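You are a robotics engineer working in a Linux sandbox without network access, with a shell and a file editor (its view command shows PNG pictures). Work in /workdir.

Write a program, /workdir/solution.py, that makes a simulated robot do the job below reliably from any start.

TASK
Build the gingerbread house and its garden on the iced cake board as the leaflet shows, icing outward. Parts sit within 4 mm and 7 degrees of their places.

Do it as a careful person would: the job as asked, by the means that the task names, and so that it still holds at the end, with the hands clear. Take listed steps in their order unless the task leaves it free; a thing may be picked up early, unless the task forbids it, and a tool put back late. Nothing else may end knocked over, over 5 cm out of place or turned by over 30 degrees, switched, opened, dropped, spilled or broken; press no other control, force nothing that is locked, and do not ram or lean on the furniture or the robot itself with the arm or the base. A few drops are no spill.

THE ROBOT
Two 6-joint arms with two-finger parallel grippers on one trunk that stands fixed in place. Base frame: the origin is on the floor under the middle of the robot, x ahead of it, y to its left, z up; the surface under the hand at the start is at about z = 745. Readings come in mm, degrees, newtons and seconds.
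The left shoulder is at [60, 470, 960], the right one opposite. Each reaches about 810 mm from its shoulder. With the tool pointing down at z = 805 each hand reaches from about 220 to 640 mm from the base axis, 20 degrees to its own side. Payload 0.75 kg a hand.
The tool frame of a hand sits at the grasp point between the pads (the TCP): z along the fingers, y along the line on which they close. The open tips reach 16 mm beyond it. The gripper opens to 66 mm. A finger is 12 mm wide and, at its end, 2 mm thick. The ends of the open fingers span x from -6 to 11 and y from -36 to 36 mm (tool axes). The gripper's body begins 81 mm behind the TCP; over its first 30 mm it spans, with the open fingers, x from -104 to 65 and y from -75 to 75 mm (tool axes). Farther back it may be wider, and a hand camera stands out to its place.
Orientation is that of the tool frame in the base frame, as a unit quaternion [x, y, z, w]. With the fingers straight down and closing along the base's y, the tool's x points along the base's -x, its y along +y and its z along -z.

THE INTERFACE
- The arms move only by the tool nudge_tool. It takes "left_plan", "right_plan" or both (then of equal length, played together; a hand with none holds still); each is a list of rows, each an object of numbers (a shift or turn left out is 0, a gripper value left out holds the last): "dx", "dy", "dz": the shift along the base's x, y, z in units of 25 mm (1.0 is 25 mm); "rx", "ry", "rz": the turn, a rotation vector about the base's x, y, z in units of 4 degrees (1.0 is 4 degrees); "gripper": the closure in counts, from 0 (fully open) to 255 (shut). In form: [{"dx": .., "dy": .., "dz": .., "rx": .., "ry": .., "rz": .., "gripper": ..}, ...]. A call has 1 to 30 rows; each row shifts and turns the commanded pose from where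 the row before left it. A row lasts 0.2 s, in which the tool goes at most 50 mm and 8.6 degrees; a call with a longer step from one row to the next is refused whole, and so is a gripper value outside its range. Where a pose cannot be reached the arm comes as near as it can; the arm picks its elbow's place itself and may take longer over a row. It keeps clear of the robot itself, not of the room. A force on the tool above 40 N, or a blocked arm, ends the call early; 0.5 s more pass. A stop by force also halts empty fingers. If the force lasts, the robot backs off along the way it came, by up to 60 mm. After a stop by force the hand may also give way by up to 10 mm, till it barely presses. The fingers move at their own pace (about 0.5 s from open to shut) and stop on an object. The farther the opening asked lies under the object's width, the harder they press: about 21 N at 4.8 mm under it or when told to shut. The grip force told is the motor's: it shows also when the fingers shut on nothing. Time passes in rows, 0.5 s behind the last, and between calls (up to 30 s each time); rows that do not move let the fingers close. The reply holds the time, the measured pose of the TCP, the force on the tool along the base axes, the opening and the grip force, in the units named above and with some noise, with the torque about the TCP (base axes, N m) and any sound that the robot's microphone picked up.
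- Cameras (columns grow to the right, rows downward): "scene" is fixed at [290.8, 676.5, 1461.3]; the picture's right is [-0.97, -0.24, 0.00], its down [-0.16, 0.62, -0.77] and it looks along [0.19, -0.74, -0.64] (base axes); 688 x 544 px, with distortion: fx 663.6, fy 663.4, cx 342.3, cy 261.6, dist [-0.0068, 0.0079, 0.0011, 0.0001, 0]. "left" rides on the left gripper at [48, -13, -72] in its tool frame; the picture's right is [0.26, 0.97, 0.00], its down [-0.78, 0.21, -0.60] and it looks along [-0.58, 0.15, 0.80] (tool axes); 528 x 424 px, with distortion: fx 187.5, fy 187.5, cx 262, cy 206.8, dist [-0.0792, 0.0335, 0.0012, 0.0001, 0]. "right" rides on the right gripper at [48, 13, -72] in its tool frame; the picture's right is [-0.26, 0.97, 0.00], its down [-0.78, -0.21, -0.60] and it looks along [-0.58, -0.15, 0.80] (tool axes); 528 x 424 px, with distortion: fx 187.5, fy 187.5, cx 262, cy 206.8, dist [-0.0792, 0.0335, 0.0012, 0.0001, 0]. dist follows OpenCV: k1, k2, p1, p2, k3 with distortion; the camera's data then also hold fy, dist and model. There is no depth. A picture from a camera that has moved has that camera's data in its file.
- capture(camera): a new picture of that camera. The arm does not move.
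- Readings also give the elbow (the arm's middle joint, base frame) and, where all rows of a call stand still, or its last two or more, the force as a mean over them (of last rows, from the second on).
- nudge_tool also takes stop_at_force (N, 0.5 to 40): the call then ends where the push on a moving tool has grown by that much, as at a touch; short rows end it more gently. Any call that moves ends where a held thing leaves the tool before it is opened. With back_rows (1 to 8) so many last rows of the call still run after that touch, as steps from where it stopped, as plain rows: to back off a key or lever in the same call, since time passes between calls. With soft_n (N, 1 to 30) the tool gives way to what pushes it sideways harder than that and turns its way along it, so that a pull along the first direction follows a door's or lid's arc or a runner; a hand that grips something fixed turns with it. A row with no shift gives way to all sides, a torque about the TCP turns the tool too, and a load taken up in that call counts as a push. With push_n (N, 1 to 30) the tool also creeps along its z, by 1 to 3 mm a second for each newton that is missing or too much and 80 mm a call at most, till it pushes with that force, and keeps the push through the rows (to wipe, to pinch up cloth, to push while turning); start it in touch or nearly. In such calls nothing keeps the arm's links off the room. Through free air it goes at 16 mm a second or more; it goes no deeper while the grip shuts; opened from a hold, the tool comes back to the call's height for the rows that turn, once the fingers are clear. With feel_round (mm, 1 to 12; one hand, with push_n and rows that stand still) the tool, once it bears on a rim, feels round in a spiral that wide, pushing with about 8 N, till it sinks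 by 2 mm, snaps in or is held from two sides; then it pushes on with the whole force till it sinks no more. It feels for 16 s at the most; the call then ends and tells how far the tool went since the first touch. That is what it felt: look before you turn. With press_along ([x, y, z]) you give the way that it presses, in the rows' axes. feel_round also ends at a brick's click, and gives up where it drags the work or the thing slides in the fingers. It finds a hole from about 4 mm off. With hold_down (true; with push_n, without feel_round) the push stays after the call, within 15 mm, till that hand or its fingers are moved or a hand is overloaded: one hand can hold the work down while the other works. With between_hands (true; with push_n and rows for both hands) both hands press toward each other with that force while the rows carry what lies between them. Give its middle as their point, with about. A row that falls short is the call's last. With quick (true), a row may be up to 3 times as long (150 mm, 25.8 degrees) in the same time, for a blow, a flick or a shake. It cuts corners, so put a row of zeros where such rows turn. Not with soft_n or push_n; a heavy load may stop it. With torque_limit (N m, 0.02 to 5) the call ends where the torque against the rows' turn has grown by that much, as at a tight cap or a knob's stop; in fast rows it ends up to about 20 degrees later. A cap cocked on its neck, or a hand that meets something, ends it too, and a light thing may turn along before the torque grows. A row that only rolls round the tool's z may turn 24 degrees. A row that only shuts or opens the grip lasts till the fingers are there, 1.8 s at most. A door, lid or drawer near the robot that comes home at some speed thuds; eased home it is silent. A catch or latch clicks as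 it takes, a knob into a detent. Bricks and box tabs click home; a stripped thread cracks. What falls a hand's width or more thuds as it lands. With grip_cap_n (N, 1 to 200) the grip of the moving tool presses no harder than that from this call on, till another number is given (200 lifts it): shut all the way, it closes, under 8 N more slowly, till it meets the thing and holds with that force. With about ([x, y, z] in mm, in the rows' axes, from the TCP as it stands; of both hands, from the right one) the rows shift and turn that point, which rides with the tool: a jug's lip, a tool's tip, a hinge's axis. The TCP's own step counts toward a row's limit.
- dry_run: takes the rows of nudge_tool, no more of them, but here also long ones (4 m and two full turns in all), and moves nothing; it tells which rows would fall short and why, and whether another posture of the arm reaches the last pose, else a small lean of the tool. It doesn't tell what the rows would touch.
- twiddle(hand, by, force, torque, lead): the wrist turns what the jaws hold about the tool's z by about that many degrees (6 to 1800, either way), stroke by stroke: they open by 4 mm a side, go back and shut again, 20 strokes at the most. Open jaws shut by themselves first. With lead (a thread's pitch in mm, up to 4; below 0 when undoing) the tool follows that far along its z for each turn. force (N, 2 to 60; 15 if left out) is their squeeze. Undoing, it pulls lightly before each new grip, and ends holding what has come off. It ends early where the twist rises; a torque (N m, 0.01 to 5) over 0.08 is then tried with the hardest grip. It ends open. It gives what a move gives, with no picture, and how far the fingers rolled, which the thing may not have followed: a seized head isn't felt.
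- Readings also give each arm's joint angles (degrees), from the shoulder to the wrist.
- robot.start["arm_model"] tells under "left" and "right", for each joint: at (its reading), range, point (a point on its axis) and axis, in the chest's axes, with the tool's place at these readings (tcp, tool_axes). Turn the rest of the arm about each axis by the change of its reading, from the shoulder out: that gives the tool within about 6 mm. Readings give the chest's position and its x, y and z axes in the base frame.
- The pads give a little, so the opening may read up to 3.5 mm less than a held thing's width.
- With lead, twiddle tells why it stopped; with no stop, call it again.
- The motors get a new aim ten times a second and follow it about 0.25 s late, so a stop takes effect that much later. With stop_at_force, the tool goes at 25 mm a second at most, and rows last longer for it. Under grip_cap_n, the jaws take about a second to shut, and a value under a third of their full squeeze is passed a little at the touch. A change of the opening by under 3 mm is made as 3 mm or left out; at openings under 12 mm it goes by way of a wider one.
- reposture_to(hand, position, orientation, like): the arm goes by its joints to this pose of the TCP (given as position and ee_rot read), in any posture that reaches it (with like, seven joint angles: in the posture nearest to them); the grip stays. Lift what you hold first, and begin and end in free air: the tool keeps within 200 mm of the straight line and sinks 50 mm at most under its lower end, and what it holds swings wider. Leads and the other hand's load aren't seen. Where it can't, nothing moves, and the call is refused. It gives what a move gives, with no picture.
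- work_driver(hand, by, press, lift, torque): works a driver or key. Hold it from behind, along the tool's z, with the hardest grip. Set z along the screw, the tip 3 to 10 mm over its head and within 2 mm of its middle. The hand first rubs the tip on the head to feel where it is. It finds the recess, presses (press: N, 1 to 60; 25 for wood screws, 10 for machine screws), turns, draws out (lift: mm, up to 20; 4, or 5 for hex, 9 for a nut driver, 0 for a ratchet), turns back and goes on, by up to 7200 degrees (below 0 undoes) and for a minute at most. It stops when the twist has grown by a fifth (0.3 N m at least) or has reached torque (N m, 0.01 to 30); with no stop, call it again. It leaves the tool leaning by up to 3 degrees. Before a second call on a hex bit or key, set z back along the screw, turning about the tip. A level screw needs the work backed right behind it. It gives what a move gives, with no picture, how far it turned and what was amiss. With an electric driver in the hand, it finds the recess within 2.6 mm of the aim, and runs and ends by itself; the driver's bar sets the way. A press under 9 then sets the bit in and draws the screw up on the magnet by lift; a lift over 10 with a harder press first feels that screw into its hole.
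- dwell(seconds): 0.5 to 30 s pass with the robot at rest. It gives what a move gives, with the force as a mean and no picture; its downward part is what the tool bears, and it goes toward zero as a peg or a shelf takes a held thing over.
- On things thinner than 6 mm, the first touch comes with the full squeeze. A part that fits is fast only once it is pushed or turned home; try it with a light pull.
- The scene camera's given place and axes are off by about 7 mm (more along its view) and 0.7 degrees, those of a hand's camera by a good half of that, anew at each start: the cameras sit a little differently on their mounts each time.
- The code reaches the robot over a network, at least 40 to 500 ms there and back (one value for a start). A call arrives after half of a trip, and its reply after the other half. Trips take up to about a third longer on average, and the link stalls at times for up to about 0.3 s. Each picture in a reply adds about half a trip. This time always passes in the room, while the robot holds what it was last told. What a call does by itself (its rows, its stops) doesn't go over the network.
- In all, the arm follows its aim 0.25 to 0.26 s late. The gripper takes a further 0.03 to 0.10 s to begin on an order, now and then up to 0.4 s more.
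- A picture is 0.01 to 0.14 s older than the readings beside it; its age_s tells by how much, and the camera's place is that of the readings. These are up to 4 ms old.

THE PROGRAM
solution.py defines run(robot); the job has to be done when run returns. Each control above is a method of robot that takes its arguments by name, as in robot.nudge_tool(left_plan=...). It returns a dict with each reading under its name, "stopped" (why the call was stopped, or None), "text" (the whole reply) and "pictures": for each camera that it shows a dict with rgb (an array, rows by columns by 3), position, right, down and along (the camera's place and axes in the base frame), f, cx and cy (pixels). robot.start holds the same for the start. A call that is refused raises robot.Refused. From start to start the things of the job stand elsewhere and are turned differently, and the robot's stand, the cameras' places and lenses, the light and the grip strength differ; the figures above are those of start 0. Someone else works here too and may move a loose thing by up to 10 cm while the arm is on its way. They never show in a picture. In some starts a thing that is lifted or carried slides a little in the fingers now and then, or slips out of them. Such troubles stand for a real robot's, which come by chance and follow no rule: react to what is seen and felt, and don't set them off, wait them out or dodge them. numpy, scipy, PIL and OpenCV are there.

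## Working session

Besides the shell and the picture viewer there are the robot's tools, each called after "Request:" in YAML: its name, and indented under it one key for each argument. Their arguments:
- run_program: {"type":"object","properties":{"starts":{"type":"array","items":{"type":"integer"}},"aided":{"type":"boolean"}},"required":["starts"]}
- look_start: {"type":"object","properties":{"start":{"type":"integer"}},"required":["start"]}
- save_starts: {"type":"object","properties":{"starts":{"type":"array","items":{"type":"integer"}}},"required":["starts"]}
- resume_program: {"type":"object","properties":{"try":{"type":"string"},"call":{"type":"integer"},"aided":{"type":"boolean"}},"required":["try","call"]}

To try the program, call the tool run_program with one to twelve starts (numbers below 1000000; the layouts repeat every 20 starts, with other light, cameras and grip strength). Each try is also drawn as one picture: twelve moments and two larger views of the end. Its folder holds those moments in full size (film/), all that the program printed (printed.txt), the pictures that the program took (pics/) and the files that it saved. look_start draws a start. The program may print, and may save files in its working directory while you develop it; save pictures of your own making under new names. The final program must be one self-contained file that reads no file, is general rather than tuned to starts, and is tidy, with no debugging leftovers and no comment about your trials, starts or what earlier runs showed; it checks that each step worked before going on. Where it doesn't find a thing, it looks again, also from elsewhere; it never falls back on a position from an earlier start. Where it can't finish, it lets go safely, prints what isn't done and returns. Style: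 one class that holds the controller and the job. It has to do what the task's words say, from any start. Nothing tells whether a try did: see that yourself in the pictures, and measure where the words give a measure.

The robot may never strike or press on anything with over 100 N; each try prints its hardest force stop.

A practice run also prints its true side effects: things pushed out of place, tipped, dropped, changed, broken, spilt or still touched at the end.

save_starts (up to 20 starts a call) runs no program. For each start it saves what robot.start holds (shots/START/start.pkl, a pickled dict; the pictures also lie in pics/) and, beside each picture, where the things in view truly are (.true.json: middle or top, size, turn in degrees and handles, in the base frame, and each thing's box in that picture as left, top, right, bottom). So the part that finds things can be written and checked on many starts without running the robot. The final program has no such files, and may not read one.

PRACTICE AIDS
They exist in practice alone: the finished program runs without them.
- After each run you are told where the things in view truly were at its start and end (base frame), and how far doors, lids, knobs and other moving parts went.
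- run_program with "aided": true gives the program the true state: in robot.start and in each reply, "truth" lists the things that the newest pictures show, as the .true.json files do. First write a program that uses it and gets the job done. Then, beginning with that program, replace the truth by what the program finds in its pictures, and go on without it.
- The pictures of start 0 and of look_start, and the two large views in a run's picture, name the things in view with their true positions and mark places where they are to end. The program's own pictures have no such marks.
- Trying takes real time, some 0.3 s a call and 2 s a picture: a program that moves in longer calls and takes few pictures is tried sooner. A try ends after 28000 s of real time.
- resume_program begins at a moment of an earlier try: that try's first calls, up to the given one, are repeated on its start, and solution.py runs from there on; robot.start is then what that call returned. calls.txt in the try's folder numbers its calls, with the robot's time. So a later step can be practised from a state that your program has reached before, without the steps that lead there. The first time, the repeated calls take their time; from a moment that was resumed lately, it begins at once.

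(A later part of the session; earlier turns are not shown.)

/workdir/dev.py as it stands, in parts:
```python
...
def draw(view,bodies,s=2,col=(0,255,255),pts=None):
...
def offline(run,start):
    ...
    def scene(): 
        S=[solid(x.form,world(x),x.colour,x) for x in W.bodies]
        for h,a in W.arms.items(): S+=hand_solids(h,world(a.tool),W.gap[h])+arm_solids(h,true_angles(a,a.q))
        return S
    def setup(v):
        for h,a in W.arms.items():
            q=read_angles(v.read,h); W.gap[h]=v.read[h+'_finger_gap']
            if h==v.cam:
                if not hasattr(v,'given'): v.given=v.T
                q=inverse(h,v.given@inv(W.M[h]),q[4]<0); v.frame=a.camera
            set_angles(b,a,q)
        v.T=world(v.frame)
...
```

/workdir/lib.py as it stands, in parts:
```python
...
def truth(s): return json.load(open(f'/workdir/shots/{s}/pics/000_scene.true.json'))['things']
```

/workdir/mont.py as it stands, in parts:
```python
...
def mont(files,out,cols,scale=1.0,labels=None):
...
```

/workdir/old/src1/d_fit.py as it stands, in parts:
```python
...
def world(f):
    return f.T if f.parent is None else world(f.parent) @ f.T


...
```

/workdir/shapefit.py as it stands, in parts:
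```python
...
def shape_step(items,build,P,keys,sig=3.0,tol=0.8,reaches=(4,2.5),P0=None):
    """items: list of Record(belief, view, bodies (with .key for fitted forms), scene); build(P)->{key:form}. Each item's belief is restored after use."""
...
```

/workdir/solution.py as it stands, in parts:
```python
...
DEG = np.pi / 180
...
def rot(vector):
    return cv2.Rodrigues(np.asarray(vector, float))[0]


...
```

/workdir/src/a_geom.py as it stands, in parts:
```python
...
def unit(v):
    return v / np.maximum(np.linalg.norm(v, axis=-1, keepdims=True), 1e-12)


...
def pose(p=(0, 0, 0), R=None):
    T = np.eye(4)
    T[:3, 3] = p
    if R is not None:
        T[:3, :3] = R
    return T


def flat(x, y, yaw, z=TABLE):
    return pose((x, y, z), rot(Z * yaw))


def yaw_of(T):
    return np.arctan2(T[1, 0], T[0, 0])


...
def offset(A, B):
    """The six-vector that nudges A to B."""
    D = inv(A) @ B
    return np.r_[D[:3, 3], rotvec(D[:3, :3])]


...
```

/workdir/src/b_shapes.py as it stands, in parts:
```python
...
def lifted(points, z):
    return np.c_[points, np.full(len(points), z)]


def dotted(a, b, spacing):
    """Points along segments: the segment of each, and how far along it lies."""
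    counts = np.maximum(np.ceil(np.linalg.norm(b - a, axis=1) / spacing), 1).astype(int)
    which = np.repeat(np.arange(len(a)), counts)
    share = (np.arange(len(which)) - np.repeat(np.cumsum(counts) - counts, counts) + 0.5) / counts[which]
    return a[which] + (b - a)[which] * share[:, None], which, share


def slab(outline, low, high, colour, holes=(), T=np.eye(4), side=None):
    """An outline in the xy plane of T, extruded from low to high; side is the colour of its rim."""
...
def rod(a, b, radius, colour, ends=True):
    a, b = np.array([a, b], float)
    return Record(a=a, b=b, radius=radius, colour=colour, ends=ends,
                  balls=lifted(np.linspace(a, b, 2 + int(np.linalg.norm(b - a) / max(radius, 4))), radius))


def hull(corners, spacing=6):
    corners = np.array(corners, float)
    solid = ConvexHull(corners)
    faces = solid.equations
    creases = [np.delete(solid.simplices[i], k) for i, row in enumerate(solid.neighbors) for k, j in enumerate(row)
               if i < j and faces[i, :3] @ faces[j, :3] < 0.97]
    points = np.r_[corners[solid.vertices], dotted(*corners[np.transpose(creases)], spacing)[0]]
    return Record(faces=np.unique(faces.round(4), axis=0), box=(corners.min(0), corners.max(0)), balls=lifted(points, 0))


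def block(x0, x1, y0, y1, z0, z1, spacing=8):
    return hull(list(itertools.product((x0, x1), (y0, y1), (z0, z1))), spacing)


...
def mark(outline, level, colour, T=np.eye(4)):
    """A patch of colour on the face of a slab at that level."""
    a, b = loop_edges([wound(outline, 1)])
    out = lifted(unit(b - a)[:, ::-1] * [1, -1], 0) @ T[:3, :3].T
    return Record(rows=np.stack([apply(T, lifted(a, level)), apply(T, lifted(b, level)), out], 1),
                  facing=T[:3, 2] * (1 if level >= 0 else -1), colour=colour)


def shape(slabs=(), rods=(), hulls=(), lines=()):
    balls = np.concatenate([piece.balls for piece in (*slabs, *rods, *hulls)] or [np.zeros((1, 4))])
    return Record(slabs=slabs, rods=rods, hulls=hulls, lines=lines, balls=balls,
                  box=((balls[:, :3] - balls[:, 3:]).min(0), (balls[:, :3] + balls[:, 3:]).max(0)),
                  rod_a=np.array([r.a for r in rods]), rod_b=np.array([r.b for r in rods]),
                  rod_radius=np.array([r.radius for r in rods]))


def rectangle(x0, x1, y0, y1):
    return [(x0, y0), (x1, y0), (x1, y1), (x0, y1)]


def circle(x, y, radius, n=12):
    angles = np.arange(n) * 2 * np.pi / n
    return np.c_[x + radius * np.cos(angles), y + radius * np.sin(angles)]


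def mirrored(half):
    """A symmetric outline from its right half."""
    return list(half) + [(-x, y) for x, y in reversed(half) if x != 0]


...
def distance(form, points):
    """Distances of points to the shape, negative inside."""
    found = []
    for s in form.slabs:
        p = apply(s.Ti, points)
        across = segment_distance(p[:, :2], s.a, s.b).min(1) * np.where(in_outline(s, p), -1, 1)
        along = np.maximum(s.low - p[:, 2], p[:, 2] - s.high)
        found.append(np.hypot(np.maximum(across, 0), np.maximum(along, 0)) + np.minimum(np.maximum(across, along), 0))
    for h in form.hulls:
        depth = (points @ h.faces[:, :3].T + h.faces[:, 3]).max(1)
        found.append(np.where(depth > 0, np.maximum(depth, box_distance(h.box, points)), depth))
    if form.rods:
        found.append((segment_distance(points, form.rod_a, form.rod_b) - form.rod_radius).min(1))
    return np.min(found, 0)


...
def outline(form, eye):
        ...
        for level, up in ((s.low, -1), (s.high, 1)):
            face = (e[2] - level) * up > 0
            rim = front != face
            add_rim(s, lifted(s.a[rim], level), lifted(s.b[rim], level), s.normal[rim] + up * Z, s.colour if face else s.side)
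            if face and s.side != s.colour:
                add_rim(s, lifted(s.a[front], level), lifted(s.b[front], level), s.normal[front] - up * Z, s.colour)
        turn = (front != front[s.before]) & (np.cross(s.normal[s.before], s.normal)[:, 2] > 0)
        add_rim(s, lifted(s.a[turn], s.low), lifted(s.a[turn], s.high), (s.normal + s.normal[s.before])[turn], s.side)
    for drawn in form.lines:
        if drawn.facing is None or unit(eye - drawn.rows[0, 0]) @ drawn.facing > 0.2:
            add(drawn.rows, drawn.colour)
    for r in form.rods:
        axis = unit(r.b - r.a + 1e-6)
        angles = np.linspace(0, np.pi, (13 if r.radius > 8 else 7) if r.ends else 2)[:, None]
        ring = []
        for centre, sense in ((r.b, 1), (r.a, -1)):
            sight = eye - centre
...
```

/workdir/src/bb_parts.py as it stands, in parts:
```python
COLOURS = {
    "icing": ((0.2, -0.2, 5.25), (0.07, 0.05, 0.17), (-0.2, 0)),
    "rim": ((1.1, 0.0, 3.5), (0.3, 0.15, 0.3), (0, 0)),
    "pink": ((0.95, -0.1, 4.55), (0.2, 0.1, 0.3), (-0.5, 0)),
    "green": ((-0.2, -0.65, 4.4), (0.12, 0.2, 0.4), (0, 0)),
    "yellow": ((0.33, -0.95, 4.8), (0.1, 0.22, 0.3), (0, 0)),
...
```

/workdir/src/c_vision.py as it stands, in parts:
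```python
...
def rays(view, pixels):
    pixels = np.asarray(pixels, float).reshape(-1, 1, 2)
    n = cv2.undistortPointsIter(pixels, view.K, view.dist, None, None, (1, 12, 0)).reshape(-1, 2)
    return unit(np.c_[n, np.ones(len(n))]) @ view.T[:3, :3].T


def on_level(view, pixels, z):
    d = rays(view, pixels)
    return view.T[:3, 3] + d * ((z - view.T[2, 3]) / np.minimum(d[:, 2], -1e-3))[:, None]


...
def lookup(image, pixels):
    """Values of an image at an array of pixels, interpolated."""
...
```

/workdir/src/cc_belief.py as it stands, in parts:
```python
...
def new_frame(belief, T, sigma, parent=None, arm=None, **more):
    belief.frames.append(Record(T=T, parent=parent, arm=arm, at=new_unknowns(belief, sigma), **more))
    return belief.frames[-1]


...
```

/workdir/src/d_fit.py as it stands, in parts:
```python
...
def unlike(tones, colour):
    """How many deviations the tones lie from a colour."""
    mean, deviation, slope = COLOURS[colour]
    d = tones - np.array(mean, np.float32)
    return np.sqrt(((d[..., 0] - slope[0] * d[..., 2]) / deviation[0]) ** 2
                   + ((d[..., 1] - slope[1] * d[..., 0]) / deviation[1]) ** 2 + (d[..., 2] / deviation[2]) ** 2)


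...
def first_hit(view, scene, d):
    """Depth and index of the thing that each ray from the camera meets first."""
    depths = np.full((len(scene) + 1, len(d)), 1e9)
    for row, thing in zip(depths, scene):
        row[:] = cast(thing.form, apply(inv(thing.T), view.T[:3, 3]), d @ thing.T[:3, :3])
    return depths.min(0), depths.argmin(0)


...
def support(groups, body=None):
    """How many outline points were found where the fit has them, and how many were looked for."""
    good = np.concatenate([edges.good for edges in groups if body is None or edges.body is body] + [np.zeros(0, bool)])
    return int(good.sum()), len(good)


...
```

View /workdir/v/a.png

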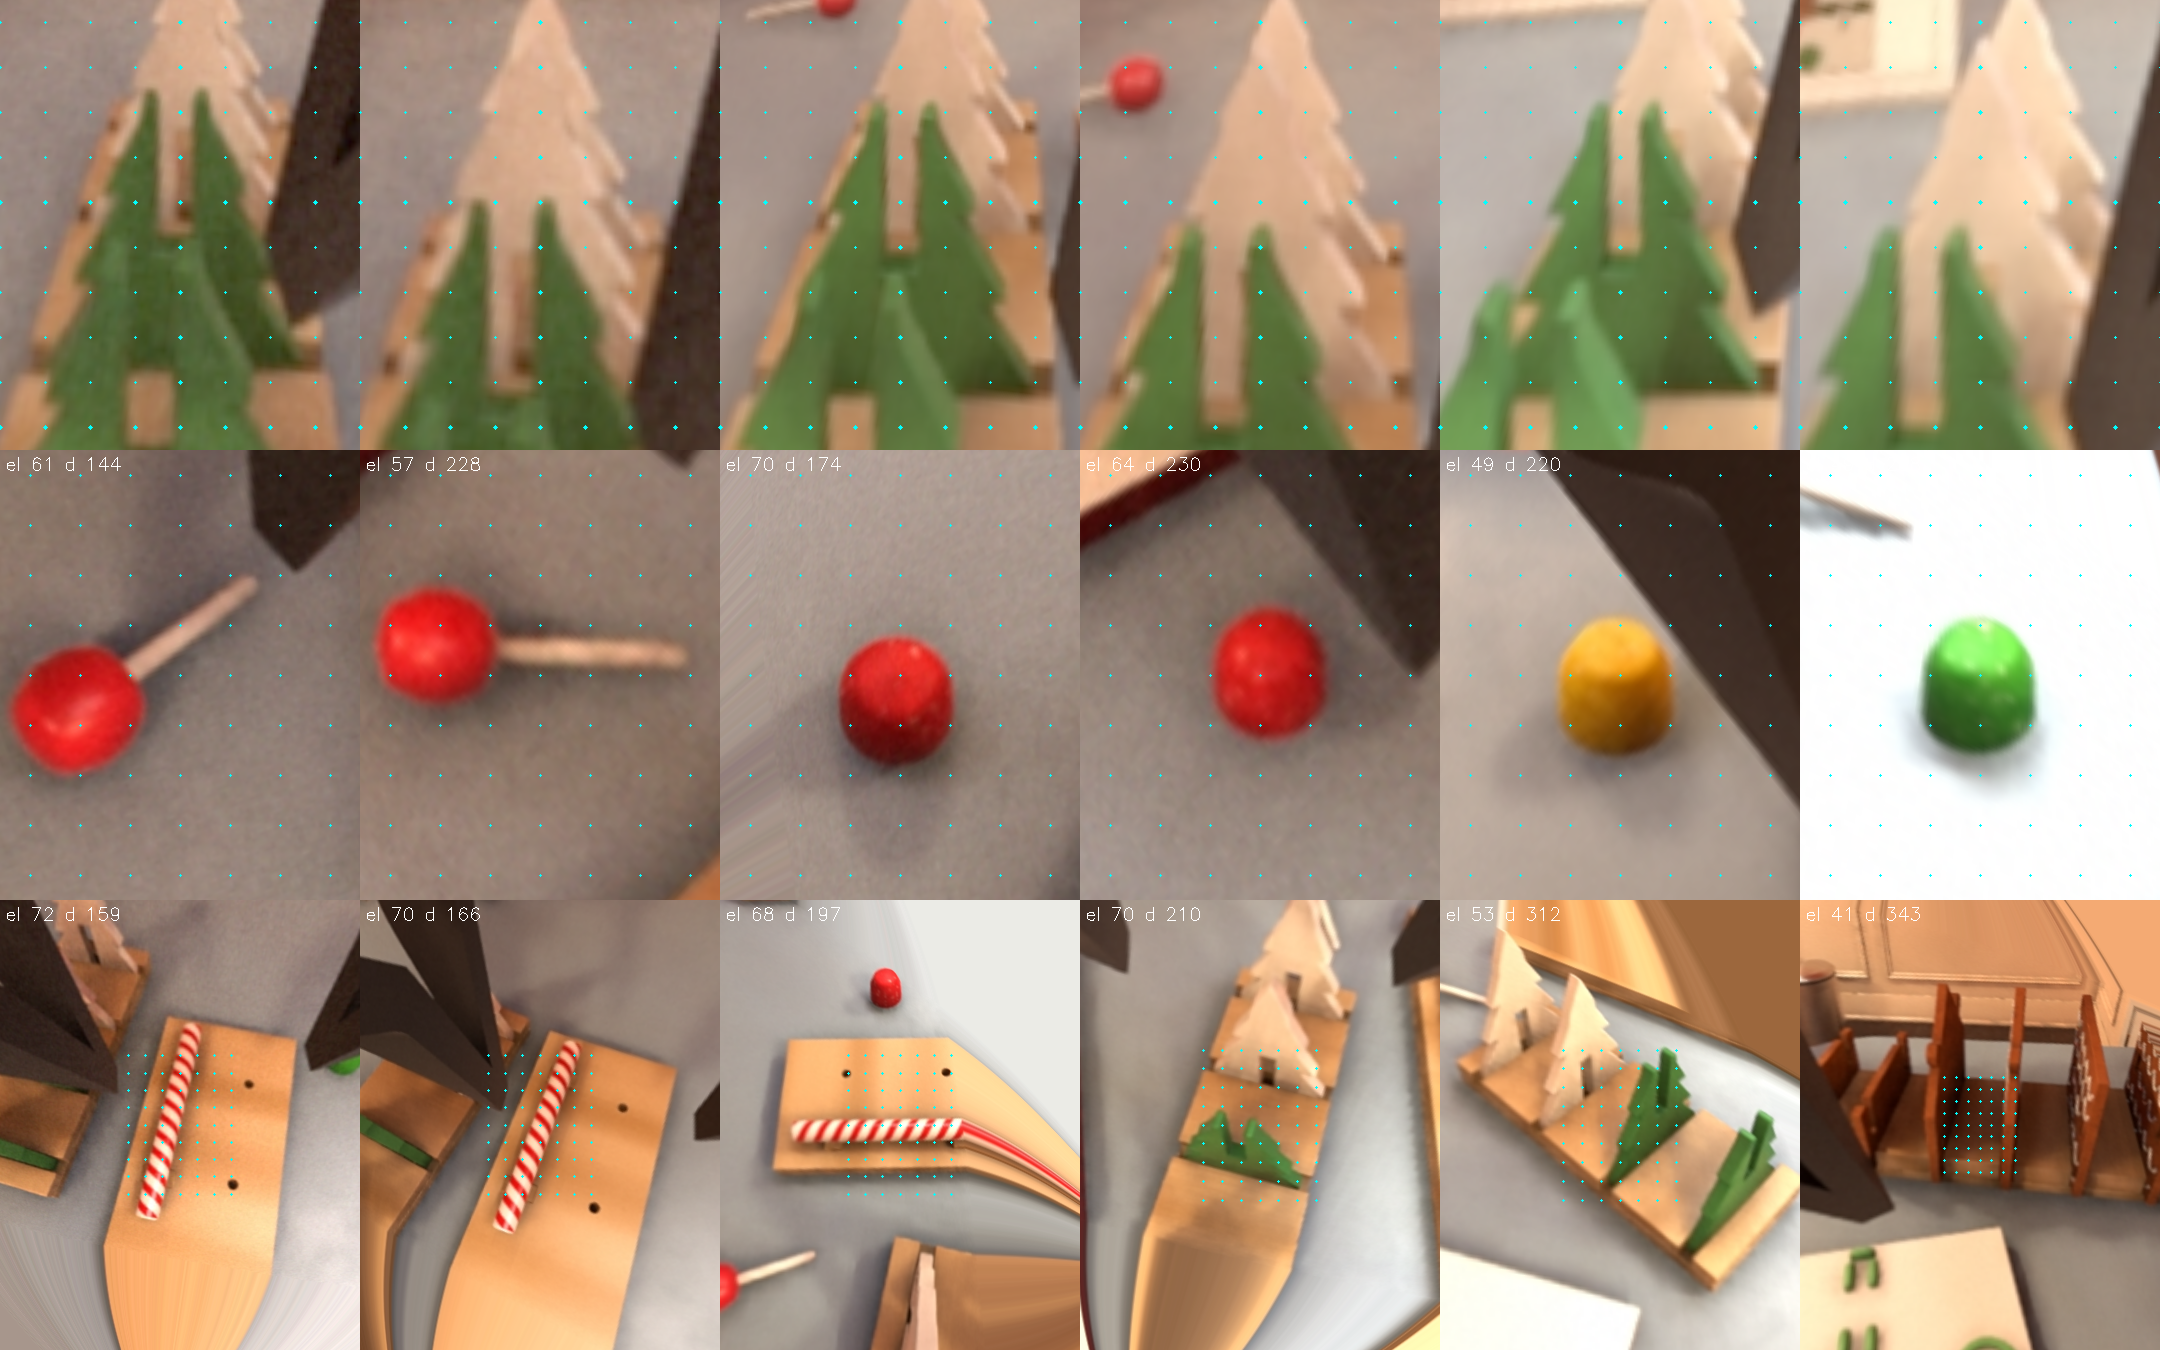

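```bash
cd /workdir; python - <<'E'
s=open('src/b_shapes.py').read()
a=s.index("def hull(corners"); b=s.index("def block(")
s=s[:a]+'''def hull(corners, spacing=6, colour=None):
    corners = np.array(corners, float)
    body = ConvexHull(corners)
    faces = body.equations
    first, k = np.nonzero(np.arange(len(faces))[:, None] < body.neighbors)
    sides = np.stack([faces[first], faces[body.neighbors[first, k]]])
    a, b = corners[body.simplices[first, k - 1]], corners[body.simplices[first, k - 2]]
    crease = np.sum(sides[0, :, :3] * sides[1, :, :3], 1) < 0.97
    return Record(faces=np.unique(faces.round(4), axis=0), a=a, b=b, sides=sides, colour=colour, box=(corners.min(0), corners.max(0)),
                  balls=lifted(np.r_[corners[body.vertices], dotted(a[crease], b[crease], spacing)[0]], 0))


def lathe(profile, colour, n=14):
    """A convex solid turned about z from pairs of radius and height."""
    return hull(np.concatenate([lifted(circle(0, 0, radius * 1.015, n), z) for radius, z in profile]), 12, colour)


'''+s[b:]
s=s.replace('''    for drawn in form.lines:''','''    for h in form.hulls:
        front = h.sides @ np.r_[eye, 1] > 0
        rim = (front[0] != front[1]) & bool(h.colour)
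        add(np.stack([h.a[rim], h.b[rim], h.sides[:, rim, :3].sum(0)], 1), h.colour or "")
    for drawn in form.lines:''')
open('src/b_shapes.py','w').write(s)
s=open('src/d_fit.py').read()
s=s.replace('''    mean, deviation, slope = COLOURS[colour]
''','''    if colour == "stripes":
        return np.minimum(unlike(tones, "red"), unlike(tones, "white"))
    mean, deviation, slope = COLOURS[colour]
''')
open('src/d_fit.py','w').write(s)
s=open('src/bb_parts.py').read()
s=s.replace('''    "hole":''','''    "ginger": ((0.75, -0.55, 4.2), (0.17, 0.2, 0.35), (0, 0)),
    "wood": ((0.35, -0.45, 4.85), (0.08, 0.1, 0.3), (0, 0)),
    "white": ((0.22, -0.22, 5.1), (0.08, 0.08, 0.22), (0, 0)),
    "red": ((1.6, 0.0, 4.0), (0.33, 0.15, 0.35), (0, 0)),
    "hole":''')
s+='''
UPRIGHT = pose(R=rot(X * 90 * DEG))
def panel(half, colour, holes=(), marks=()):
    return shape([slab(mirrored(half), -3.5, 3.5, colour, holes, UPRIGHT)], lines=[mark(outline, 4, c, UPRIGHT) for outline, c in marks])
def notch(x, w, z0, z1, c):
    s = np.sign(z1 - z0)
    return [(x - w - c, z0), (x - w, z0 + s * c), (x - w, z1), (x + w, z1), (x + w, z0 + s * c), (x + w + c, z0)]
def part_shapes(P):
    F = {}
    F['wall'] = panel([(61, 0), (61, 58)] + notch(P['wn'], P['ww'], 58, P['wd'], P['wc'])[::-1], "ginger",
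                      marks=[(rectangle(s * P['wx0'], s * P['wx1'], P['wz0'], P['wz1']), "yellow") for s in (-1, 1)])
    down = unit(np.array([64, P['ge'] - 128.])); up = np.array([-down[1], down[0]])
    peg = [np.array([0, 128]) + down * (P['pp'] - a) + up * b for a, b in
           [(-P['pw'], 0), (-P['pw'], P['ph'] - P['pd']), (-P['pw'] + P['pc'], P['ph']), (P['pw'] - P['pc'], P['ph']), (P['pw'], P['ph'] - P['pd']), (P['pw'], 0)]]
    g = notch(P['gn'], P['gw'], 0, P['gd'], P['gc']) + [(64, 0), (64, P['ge'])] + [tuple(p) for p in peg] + [(0, 128)]
    F['door'] = panel(g, "ginger", marks=[(list(circle(0, P['dz'], P['dr'], 16)[:9]) + [(-P['dr'], P['d0']), (P['dr'], P['d0'])], "red")])
    F['window'] = panel(g, "ginger", marks=[(circle(0, P['oz'], P['or'], 16), "green")])
    F['roof'] = panel([(64, 0), (64, 100)], "ginger", [rectangle(s * P['hx0'], s * P['hx1'], P['hz0'], P['hz1']) for s in (-1, 1)])
    F['green'] = panel([(30, 0), (P['g0'], P['g0z']), (P['g1'], P['g1z']), (P['g2'], P['g1z']), (P['g3'], P['g3z']), (P['g4'], P['g3z']), (P['g5'], 70)] + notch(0, P['gsw'], 70, P['gsd'], P['gsc'])[:2:-1], "green")
    F['white'] = panel(notch(0, P['vsw'], 0, P['vsd'], P['vsc'])[3:] + [(P['v'], 0), (P['v0'], P['v0z']), (P['v1'], P['v1z']), (P['v2'], P['v1z']), (P['v3'], P['v3z']), (P['v4'], P['v3z']), (P['v5'], P['v5z']), (P['v6'], P['v5z']), (P['v7'], 86)], "white")
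    F['stick'] = shape(hulls=[lathe([(P['sr'], -60), (P['sr'], 60)], "stripes")])
    F['lolly'] = shape(rods=[rod((0, 0, P['lb']), (0, 0, -P['lb']), P['lr'], "red"), rod((0, 0, -10), (0, 0, -P['ll']), P['ls'], "white")])
    for c in ('red', 'yellow', 'green'):
        F['gum' + c] = shape(hulls=[lathe([(P['u0'], 0), (P['u1'], 8), (P['u2'], 18), (P['u3'], P['u3z']), (3, 23)], c)])
    def holder(w, l, h, n, pitch, gap):
        top = [(l, 0), (l, h)] + [p for k in range(n) for p in notch(((n - 1) / 2 - k) * pitch, gap, h, 8, 0)[4:0:-1]] + [(-l, h), (-l, 0)]
        return shape([slab(top, -w, w, "wood", T=pose(R=np.array([Y, Z, X]).T))])
    F['long'] = holder(55, 148, 26, 6, 52, 4.2); F['short'] = holder(35, 93, 17, 4, 50, 4.2)
    F['candy'] = shape([slab(rectangle(-45, 45, -125, 125), 0, P['ch'], "wood")], lines=[mark(circle(P['cx'], y, 2.4), P['ch'], "hole") for y in (P['cy0'], P['cy1'])])
    return F
PP=dict(wn=44.5,ww=4,wd=29,wc=2,wx0=9.5,wx1=27.5,wz0=18,wz1=41,ge=65,pp=52,pw=6,ph=11,pc=2.5,pd=3,gn=46,gw=4,gd=29,gc=2,dz=33,dr=13.5,d0=2,oz=40,hx0=40.5,hx1=49,hz0=43,hz1=57,
 g0=29.8,g0z=4,g1=19,g1z=27,g2=23,g3=13,g3z=46,g4=16,g5=7,gsw=4,gsd=35,gsc=2,vsw=4,vsd=35,vsc=2,v=30,v0=29.8,v0z=4,v1=19,v1z=27,v2=23,v3=13,v3z=46,v4=16,v5=8,v5z=64,v6=10.5,v7=1,
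 sr=6,lb=.5,lr=11.3,ll=50,ls=2.2,u0=11.5,u1=11.3,u2=9.8,u3=7.5,u3z=21.5,ch=17,cx=22,cy0=25,cy1=90); PP['or']=14
'''
open('src/bb_parts.py','w').write(s)
E
cat > t10.py <<'E'
from shapefit import *
F=part_shapes(PP)
KEY={'gingerbread wall':'wall','door gable':'door','window gable':'window','gingerbread roof panel':'roof','green tree cookie':'green','white tree cookie':'white','peppermint stick':'stick','lollipop':'lolly','red gumdrop':'gumred','yellow gumdrop':'gumyellow','green gumdrop':'gumgreen'}
COL=dict(wall='ginger',door='ginger',window='ginger',roof='ginger',green='green',white='white',stick='stripes',lolly='red',gumred='red',gumyellow='yellow',gumgreen='green',long='wood',short='wood',candy='wood')
def truth_pose(k,t):
    c=np.array(t['centre'],float); y=t['yaw']*DEG
    if k=='stick': return flat(c[0],c[1],y,c[2])@pose(R=rot(X*90*DEG))
    if k=='lolly': T=flat(c[0],c[1],y,c[2])@pose(R=rot(X*t['tilt']*DEG)); return T@pose(Z*20.5)
    return flat(c[0],c[1],y,745 if k[:3]=='gum' else 753)
def populate(W):
    b=W.belief
    def add(k,T,sig): W.bodies.append(new_frame(b,T,sig,key=k,form=F[k],colour=COL[k]))
    for n,k in KEY.items():
        for t in W.truth.get(n,[]): add(k,truth_pose(k,t),six([1,1,.3],[.7,.2,.5]) if k not in('lolly','stick') else six(1,1))
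    for k,ns in(('long',('wall','door','window','roof')),('short',('green','white'))):
        Ts=[x.T for x in W.bodies[1:] if x.key in ns]; add(k,flat(*np.mean(Ts,0)[:2,3],yaw_of(Ts[0])),six([1,1,.1],[0,0,.5]))
    T=[x.T for x in W.bodies[1:] if x.key=='stick'][0]; add('candy',flat(*T[:2,3],yaw_of(T))@pose((25,-51.5,0)),six([2,2,.1],[0,0,1]))
if __name__=='__main__':
    Ws={s:offline(f'005_start{s}',s) for s in(9,6,12)}; ims=[]
    for s,W in Ws.items():
        populate(W)
        for i in {9:(14,18,32,34),6:(15,17,31,32),12:(15,17,33,36)}[s]:
            v=W.views[i]; W.setup(v); ims.append(draw(v,[(x.form,world(x)) for x in W.bodies],1)[::-1,::-1])
    mont(ims,'v/a.png',4)
E
python t10.py
```

```text
(no output)
```

View /workdir/v/a.png

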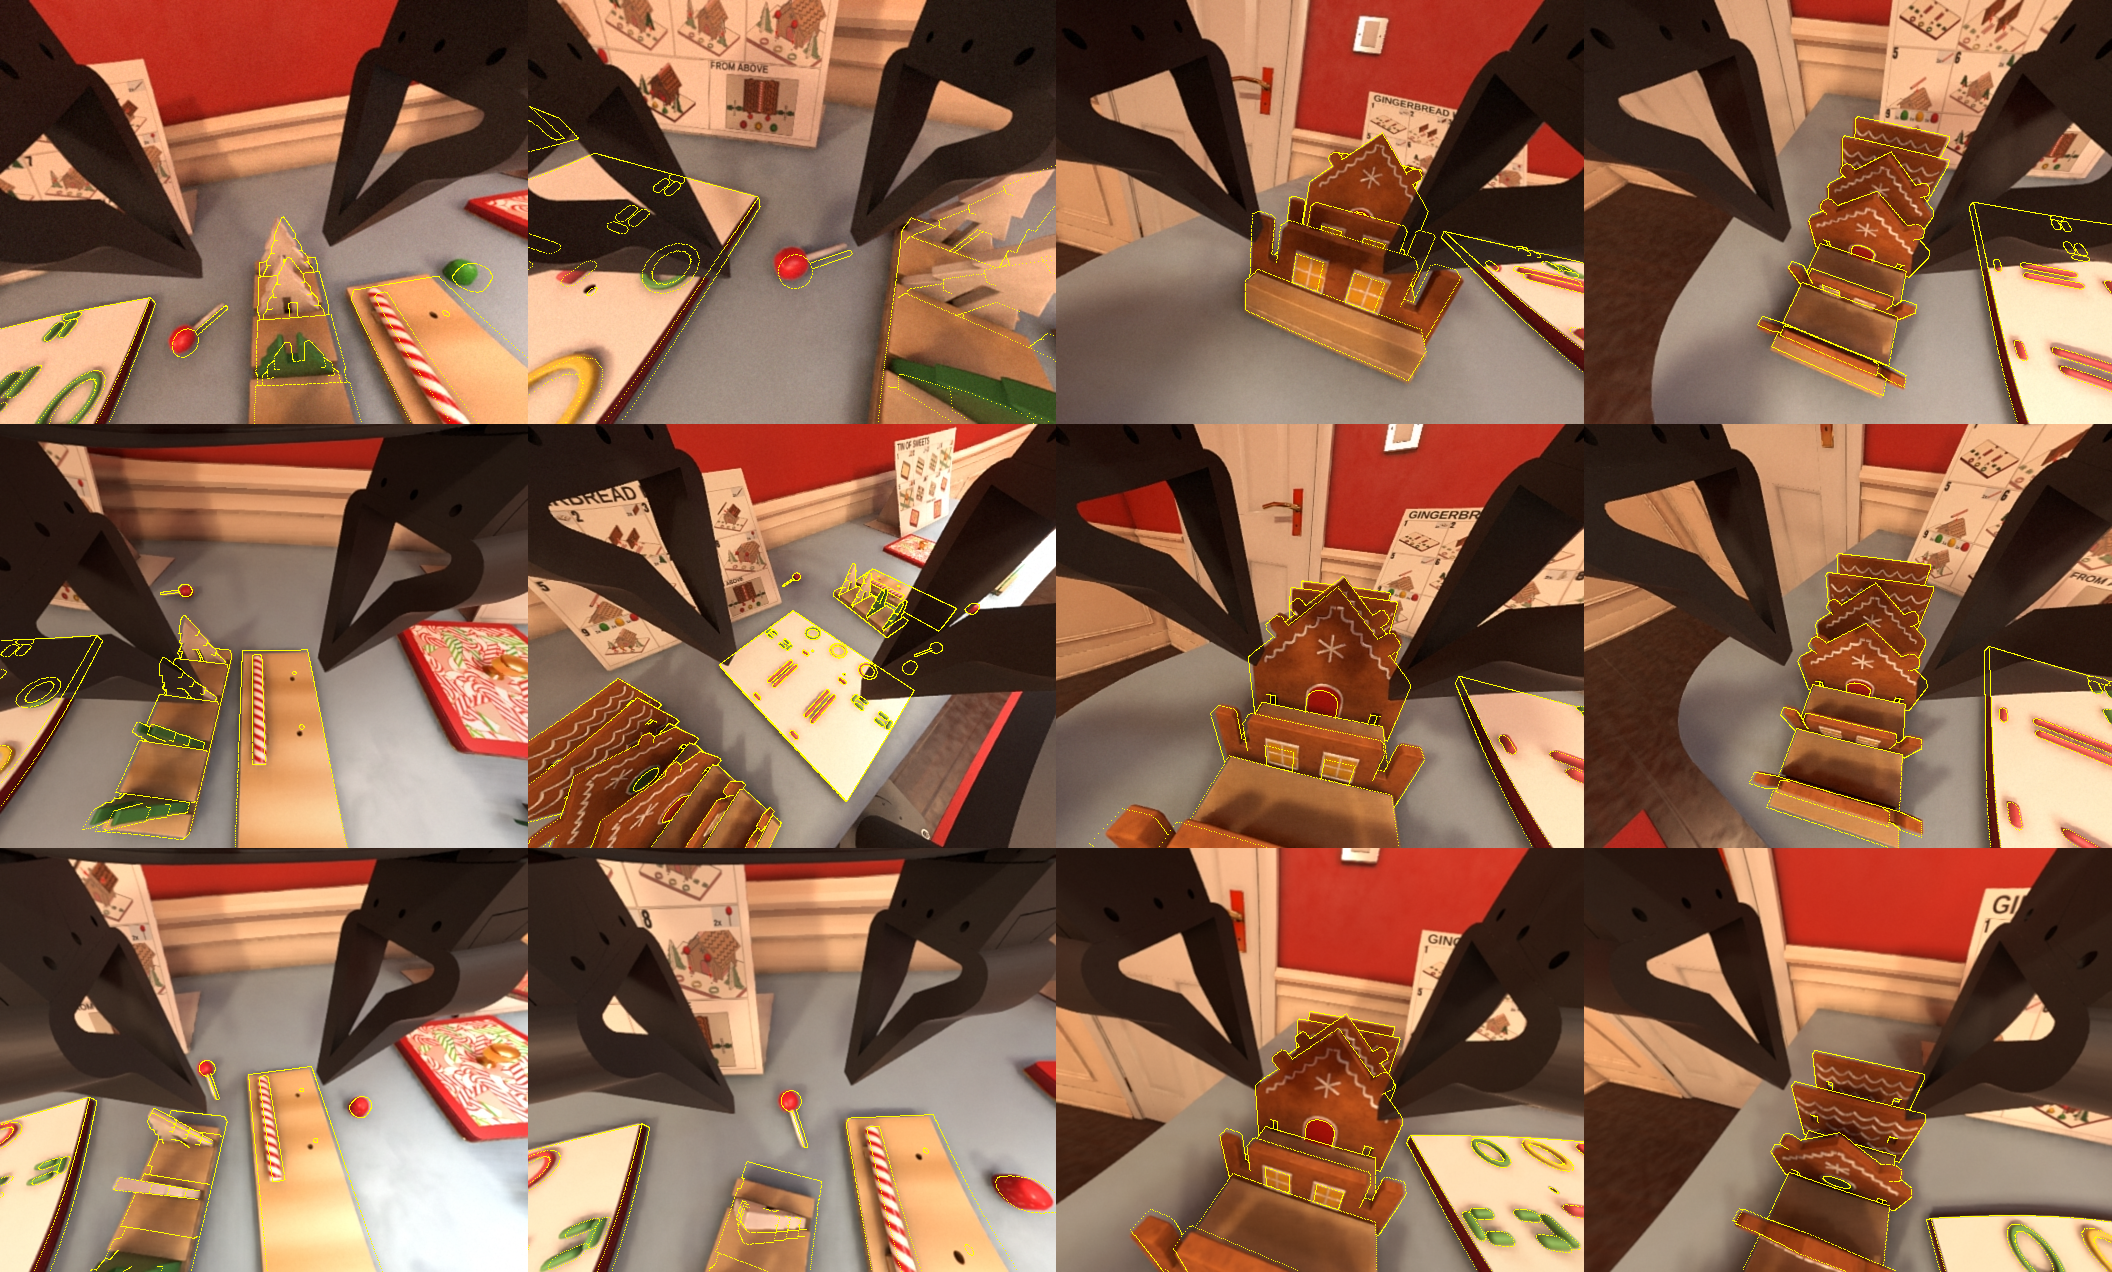

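```bash
cd /workdir; cat > t11.py <<'E'
from t10 import *
import time
Ws={s:offline(f'005_start{s}',s) for s in(9,6,12)}; S={}
rng=np.random.default_rng(0); items=[]
for s,W in Ws.items():
    populate(W); out=[]; t=time.time()
    for v in W.views[1:]:
        W.setup(v); T0=v.T.copy(); near=[b for b in W.bodies if np.linalg.norm(world(b)[:3,3]-v.T[:3,3])<420]
        g=fit(W.belief,v,near,W.scene,(6,4,2.5)); a,b=support(g); e=offset(T0,v.T); out.append((np.linalg.norm(e[:3]),np.linalg.norm(e[3:])/DEG,a/max(b,1)))
        uv=rng.uniform([3,3],[524,420],(2500,2)); sc=W.scene()
        H=[first_hit(v,sc,rays(v,uv+o)) for o in([0,0],[2,0],[-2,0],[0,2],[0,-2])]; ok=np.all([h[1]==H[0][1] for h in H],0); tn=lookup(v.tones,uv); d=rays(v,uv)
        for k,x in enumerate(sc):
            m=ok&(H[0][1]==k)
            if m.any(): S.setdefault(getattr(x.body,'key','board') if x.body else 'finger',[]).append(tn[m])
        p=on_level(v,uv,745); m=ok&(H[0][1]==len(sc))&(p[:,0]>290)&(p[:,0]<640)&(np.abs(p[:,1]+80)<430)&(d[:,2]<0); S.setdefault('table',[]).append(tn[m])
        for e in g:
            for c in np.unique(e.colours):
                m=e.good&(e.colours==c)
                if m.any(): S.setdefault('e_'+getattr(e.body,'key','board')[:3]+'_'+c,[]).append(lookup(v.tones,e.found[m]-e.normal[m]*2))
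        items.append(Record(belief=W.belief,view=v,bodies=near,scene=W.scene,setup=(lambda W=W,v=v:W.setup(v))))
    out=np.array(out); print(s,time.time()-t,np.percentile(out,[10,50,90,100],axis=0).T.ravel())
for k,x in sorted(S.items()):
    x=np.concatenate(x)
    if len(x)>60 and (k[0]!='e' or k[2:5] in('boa','lol','wal','doo','win')): print('%-16s'%k,len(x),*[np.percentile(x[:,i],[3,50,97]) for i in range(3)])
P=dict(PP); keys=list(P)
for k in range(3): r=shape_step(items,part_shapes,P,keys,sig=1.5,P0=PP); print(r[0])
print({k:(round(float(P[k]),1),round(float(e),1)) for k,e in zip(keys,r[1])})
E
time python t11.py
```

```text
9 13.748761177062988 [0.41 0.78 1.93 2.59 0.1  0.17 0.28 0.39 0.74 0.84 0.93 0.97]
6 11.970370531082153 [0.29 0.57 1.1  2.03 0.05 0.14 0.18 0.28 0.79 0.88 0.93 0.95]
12 12.206081867218018 [0.37 0.64 1.22 2.02 0.07 0.12 0.19 0.32 0.7  0.81 0.92 0.95]
board            34818 [-0.    0.14  0.88] [-0.5  -0.19 -0.11] [4.59 5.4  5.54]
candy            4203 [0.   0.31 0.46] [-0.54 -0.39 -0.21] [4.34 5.23 5.5 ]
door             2258 [0.39 0.78 1.29] [-0.94 -0.79 -0.29] [3.61 4.24 4.97]
e_boa_green      7585 [-0.18 -0.11  0.04] [-0.73 -0.62 -0.48] [4.19 4.74 5.03]
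e_boa_hole       430 [0.15 0.4  1.21] [-0.41 -0.3  -0.2 ] [3.24 4.35 5.22]
e_boa_icing      12382 [0.01 0.13 0.28] [-0.24 -0.18 -0.11] [5.12 5.4  5.53]
e_boa_pink       11410 [0.67 0.88 1.06] [-0.23 -0.15 -0.09] [4.29 4.78 5.04]
e_boa_rim        1795 [0.36 1.06 1.28] [-0.22 -0.13 -0.02] [3.33 3.69 4.65]
e_boa_yellow     1497 [0.18 0.31 0.42] [-1.03 -0.83 -0.58] [4.55 5.04 5.21]
e_doo_ginger     1715 [0.64 0.74 0.85] [-0.86 -0.71 -0.52] [3.76 4.22 4.54]
e_doo_red        260 [0.98 1.42 1.72] [-0.54 -0.48 -0.37] [3.52 3.86 4.33]
e_lol_red        510 [0.91 1.44 1.67] [-0.12 -0.04  0.05] [3.76 4.26 4.8 ]
e_lol_white      386 [0.07 0.21 0.34] [-0.22 -0.14 -0.1 ] [4.81 5.17 5.47]
e_wal_ginger     2773 [0.62 0.72 0.81] [-0.81 -0.7  -0.53] [3.78 4.31 4.64]
e_wal_yellow     394 [0.31 0.41 0.53] [-1.35 -0.68 -0.38] [4.36 4.78 5.14]
e_win_ginger     1182 [0.64 0.76 0.87] [-0.86 -0.7  -0.49] [3.63 4.17 4.49]
e_win_green      109 [-0.04  0.1   0.24] [-0.83 -0.72 -0.44] [3.37 3.64 3.94]
finger           84162 [0.19 0.35 0.6 ] [-0.37 -0.23 -0.11] [3.12 3.69 5.16]
green            659 [-0.38 -0.24  0.34] [-0.84 -0.72 -0.31] [3.84 4.26 4.85]
gumred           141 [0.95 1.48 1.76] [-0.16 -0.07  0.  ] [3.75 4.19 4.85]
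gumyellow        90 [0.   0.38 0.55] [-2.25 -1.36 -0.69] [4.02 4.63 5.34]
lolly            90 [0.03 1.4  1.83] [-0.15 -0.03  0.06] [3.89 4.42 5.47]
long             4308 [0.38 0.49 0.92] [-0.65 -0.5  -0.38] [3.49 4.31 4.94]
roof             2513 [0.37 0.75 0.88] [-0.87 -0.68 -0.25] [3.41 4.15 4.85]
short            2489 [0.06 0.39 0.5 ] [-0.61 -0.44 -0.08] [4.11 4.75 5.13]
stick            362 [0.   0.48 1.73] [-0.36 -0.18 -0.06] [4.13 5.1  5.55]
table            36881 [0.01 0.1  0.19] [-0.15 -0.09 -0.02] [4.47 5.   5.41]
wall             1838 [0.37 0.74 1.01] [-1.09 -0.77 -0.36] [3.28 4.3  4.97]
white            913 [0.13 0.3  0.38] [-0.34 -0.27 -0.14] [4.6 5.1 5.4]
window           1649 [0.19 0.79 0.92] [-0.91 -0.76 -0.28] [3.37 4.07 4.85]
[0.83 0.28]
[0.85 0.27]
[0.85 0.26]
{'wn': (44.4, 0.1), 'ww': (4.3, 0.1), 'wd': (29.1, 0.2), 'wc': (2.3, 0.2), 'wx0': (8.8, 0.1), 'wx1': (28.6, 0.1), 'wz0': (18.7, 0.1), 'wz1': (43.0, 0.1), 'ge': (64.0, 0.1), 'pp': (50.4, 0.1), 'pw': (6.3, 0.2), 'ph': (13.1, 0.1), 'pc': (3.1, 0.3), 'pd': (4.6, 0.5), 'gn': (46.4, 0.1), 'gw': (4.3, 0.1), 'gd': (30.7, 0.2), 'gc': (1.8, 1.3), 'dz': (34.7, 0.4), 'dr': (14.0, 0.2), 'd0': (2.0, 1.5), 'oz': (43.7, 0.4), 'hx0': (39.6, 0.3), 'hx1': (49.1, 0.2), 'hz0': (42.2, 0.5), 'hz1': (58.1, 0.6), 'g0': (30.4, 0.4), 'g0z': (6.4, 0.8), 'g1': (16.9, 0.4), 'g1z': (27.8, 0.2), 'g2': (23.5, 0.1), 'g3': (12.0, 0.4), 'g3z': (46.2, 0.3), 'g4': (16.1, 0.2), 'g5': (6.7, 0.1), 'gsw': (4.2, 0.1), 'gsd': (34.5, 0.4), 'gsc': (1.6, 0.2), 'vsw': (4.1, 0.1), 'vsd': (36.4, 0.5), 'vsc': (2.0, 1.5), 'v': (30.0, 1.0), 'v0': (30.7, 0.5), 'v0z': (4.7, 1.0), 'v1': (17.8, 0.5), 'v1z': (27.7, 0.3), 'v2': (23.4, 0.2), 'v3': (12.3, 0.4), 'v3z': (47.0, 0.4), 'v4': (16.5, 0.2), 'v5': (8.7, 0.3), 'v5z': (63.6, 0.6), 'v6': (10.0, 0.3), 'v7':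 (0.3, 0.2), 'sr': (6.0, 0.1), 'lb': (0.9, 0.2), 'lr': (11.0, 0.1), 'll': (49.5, 0.3), 'ls': (2.2, 0.1), 'u0': (11.4, 0.1), 'u1': (11.6, 0.1), 'u2': (9.6, 0.5), 'u3': (7.2, 0.7), 'u3z': (20.9, 0.7), 'ch': (14.3, 0.1), 'cx': (21.9, 1.4), 'cy0': (24.9, 1.3), 'cy1': (89.9, 1.4), 'or': (15.0, 0.2)}
real	2m23.259s
user	4m11.173s
sys	0m1.038s
```

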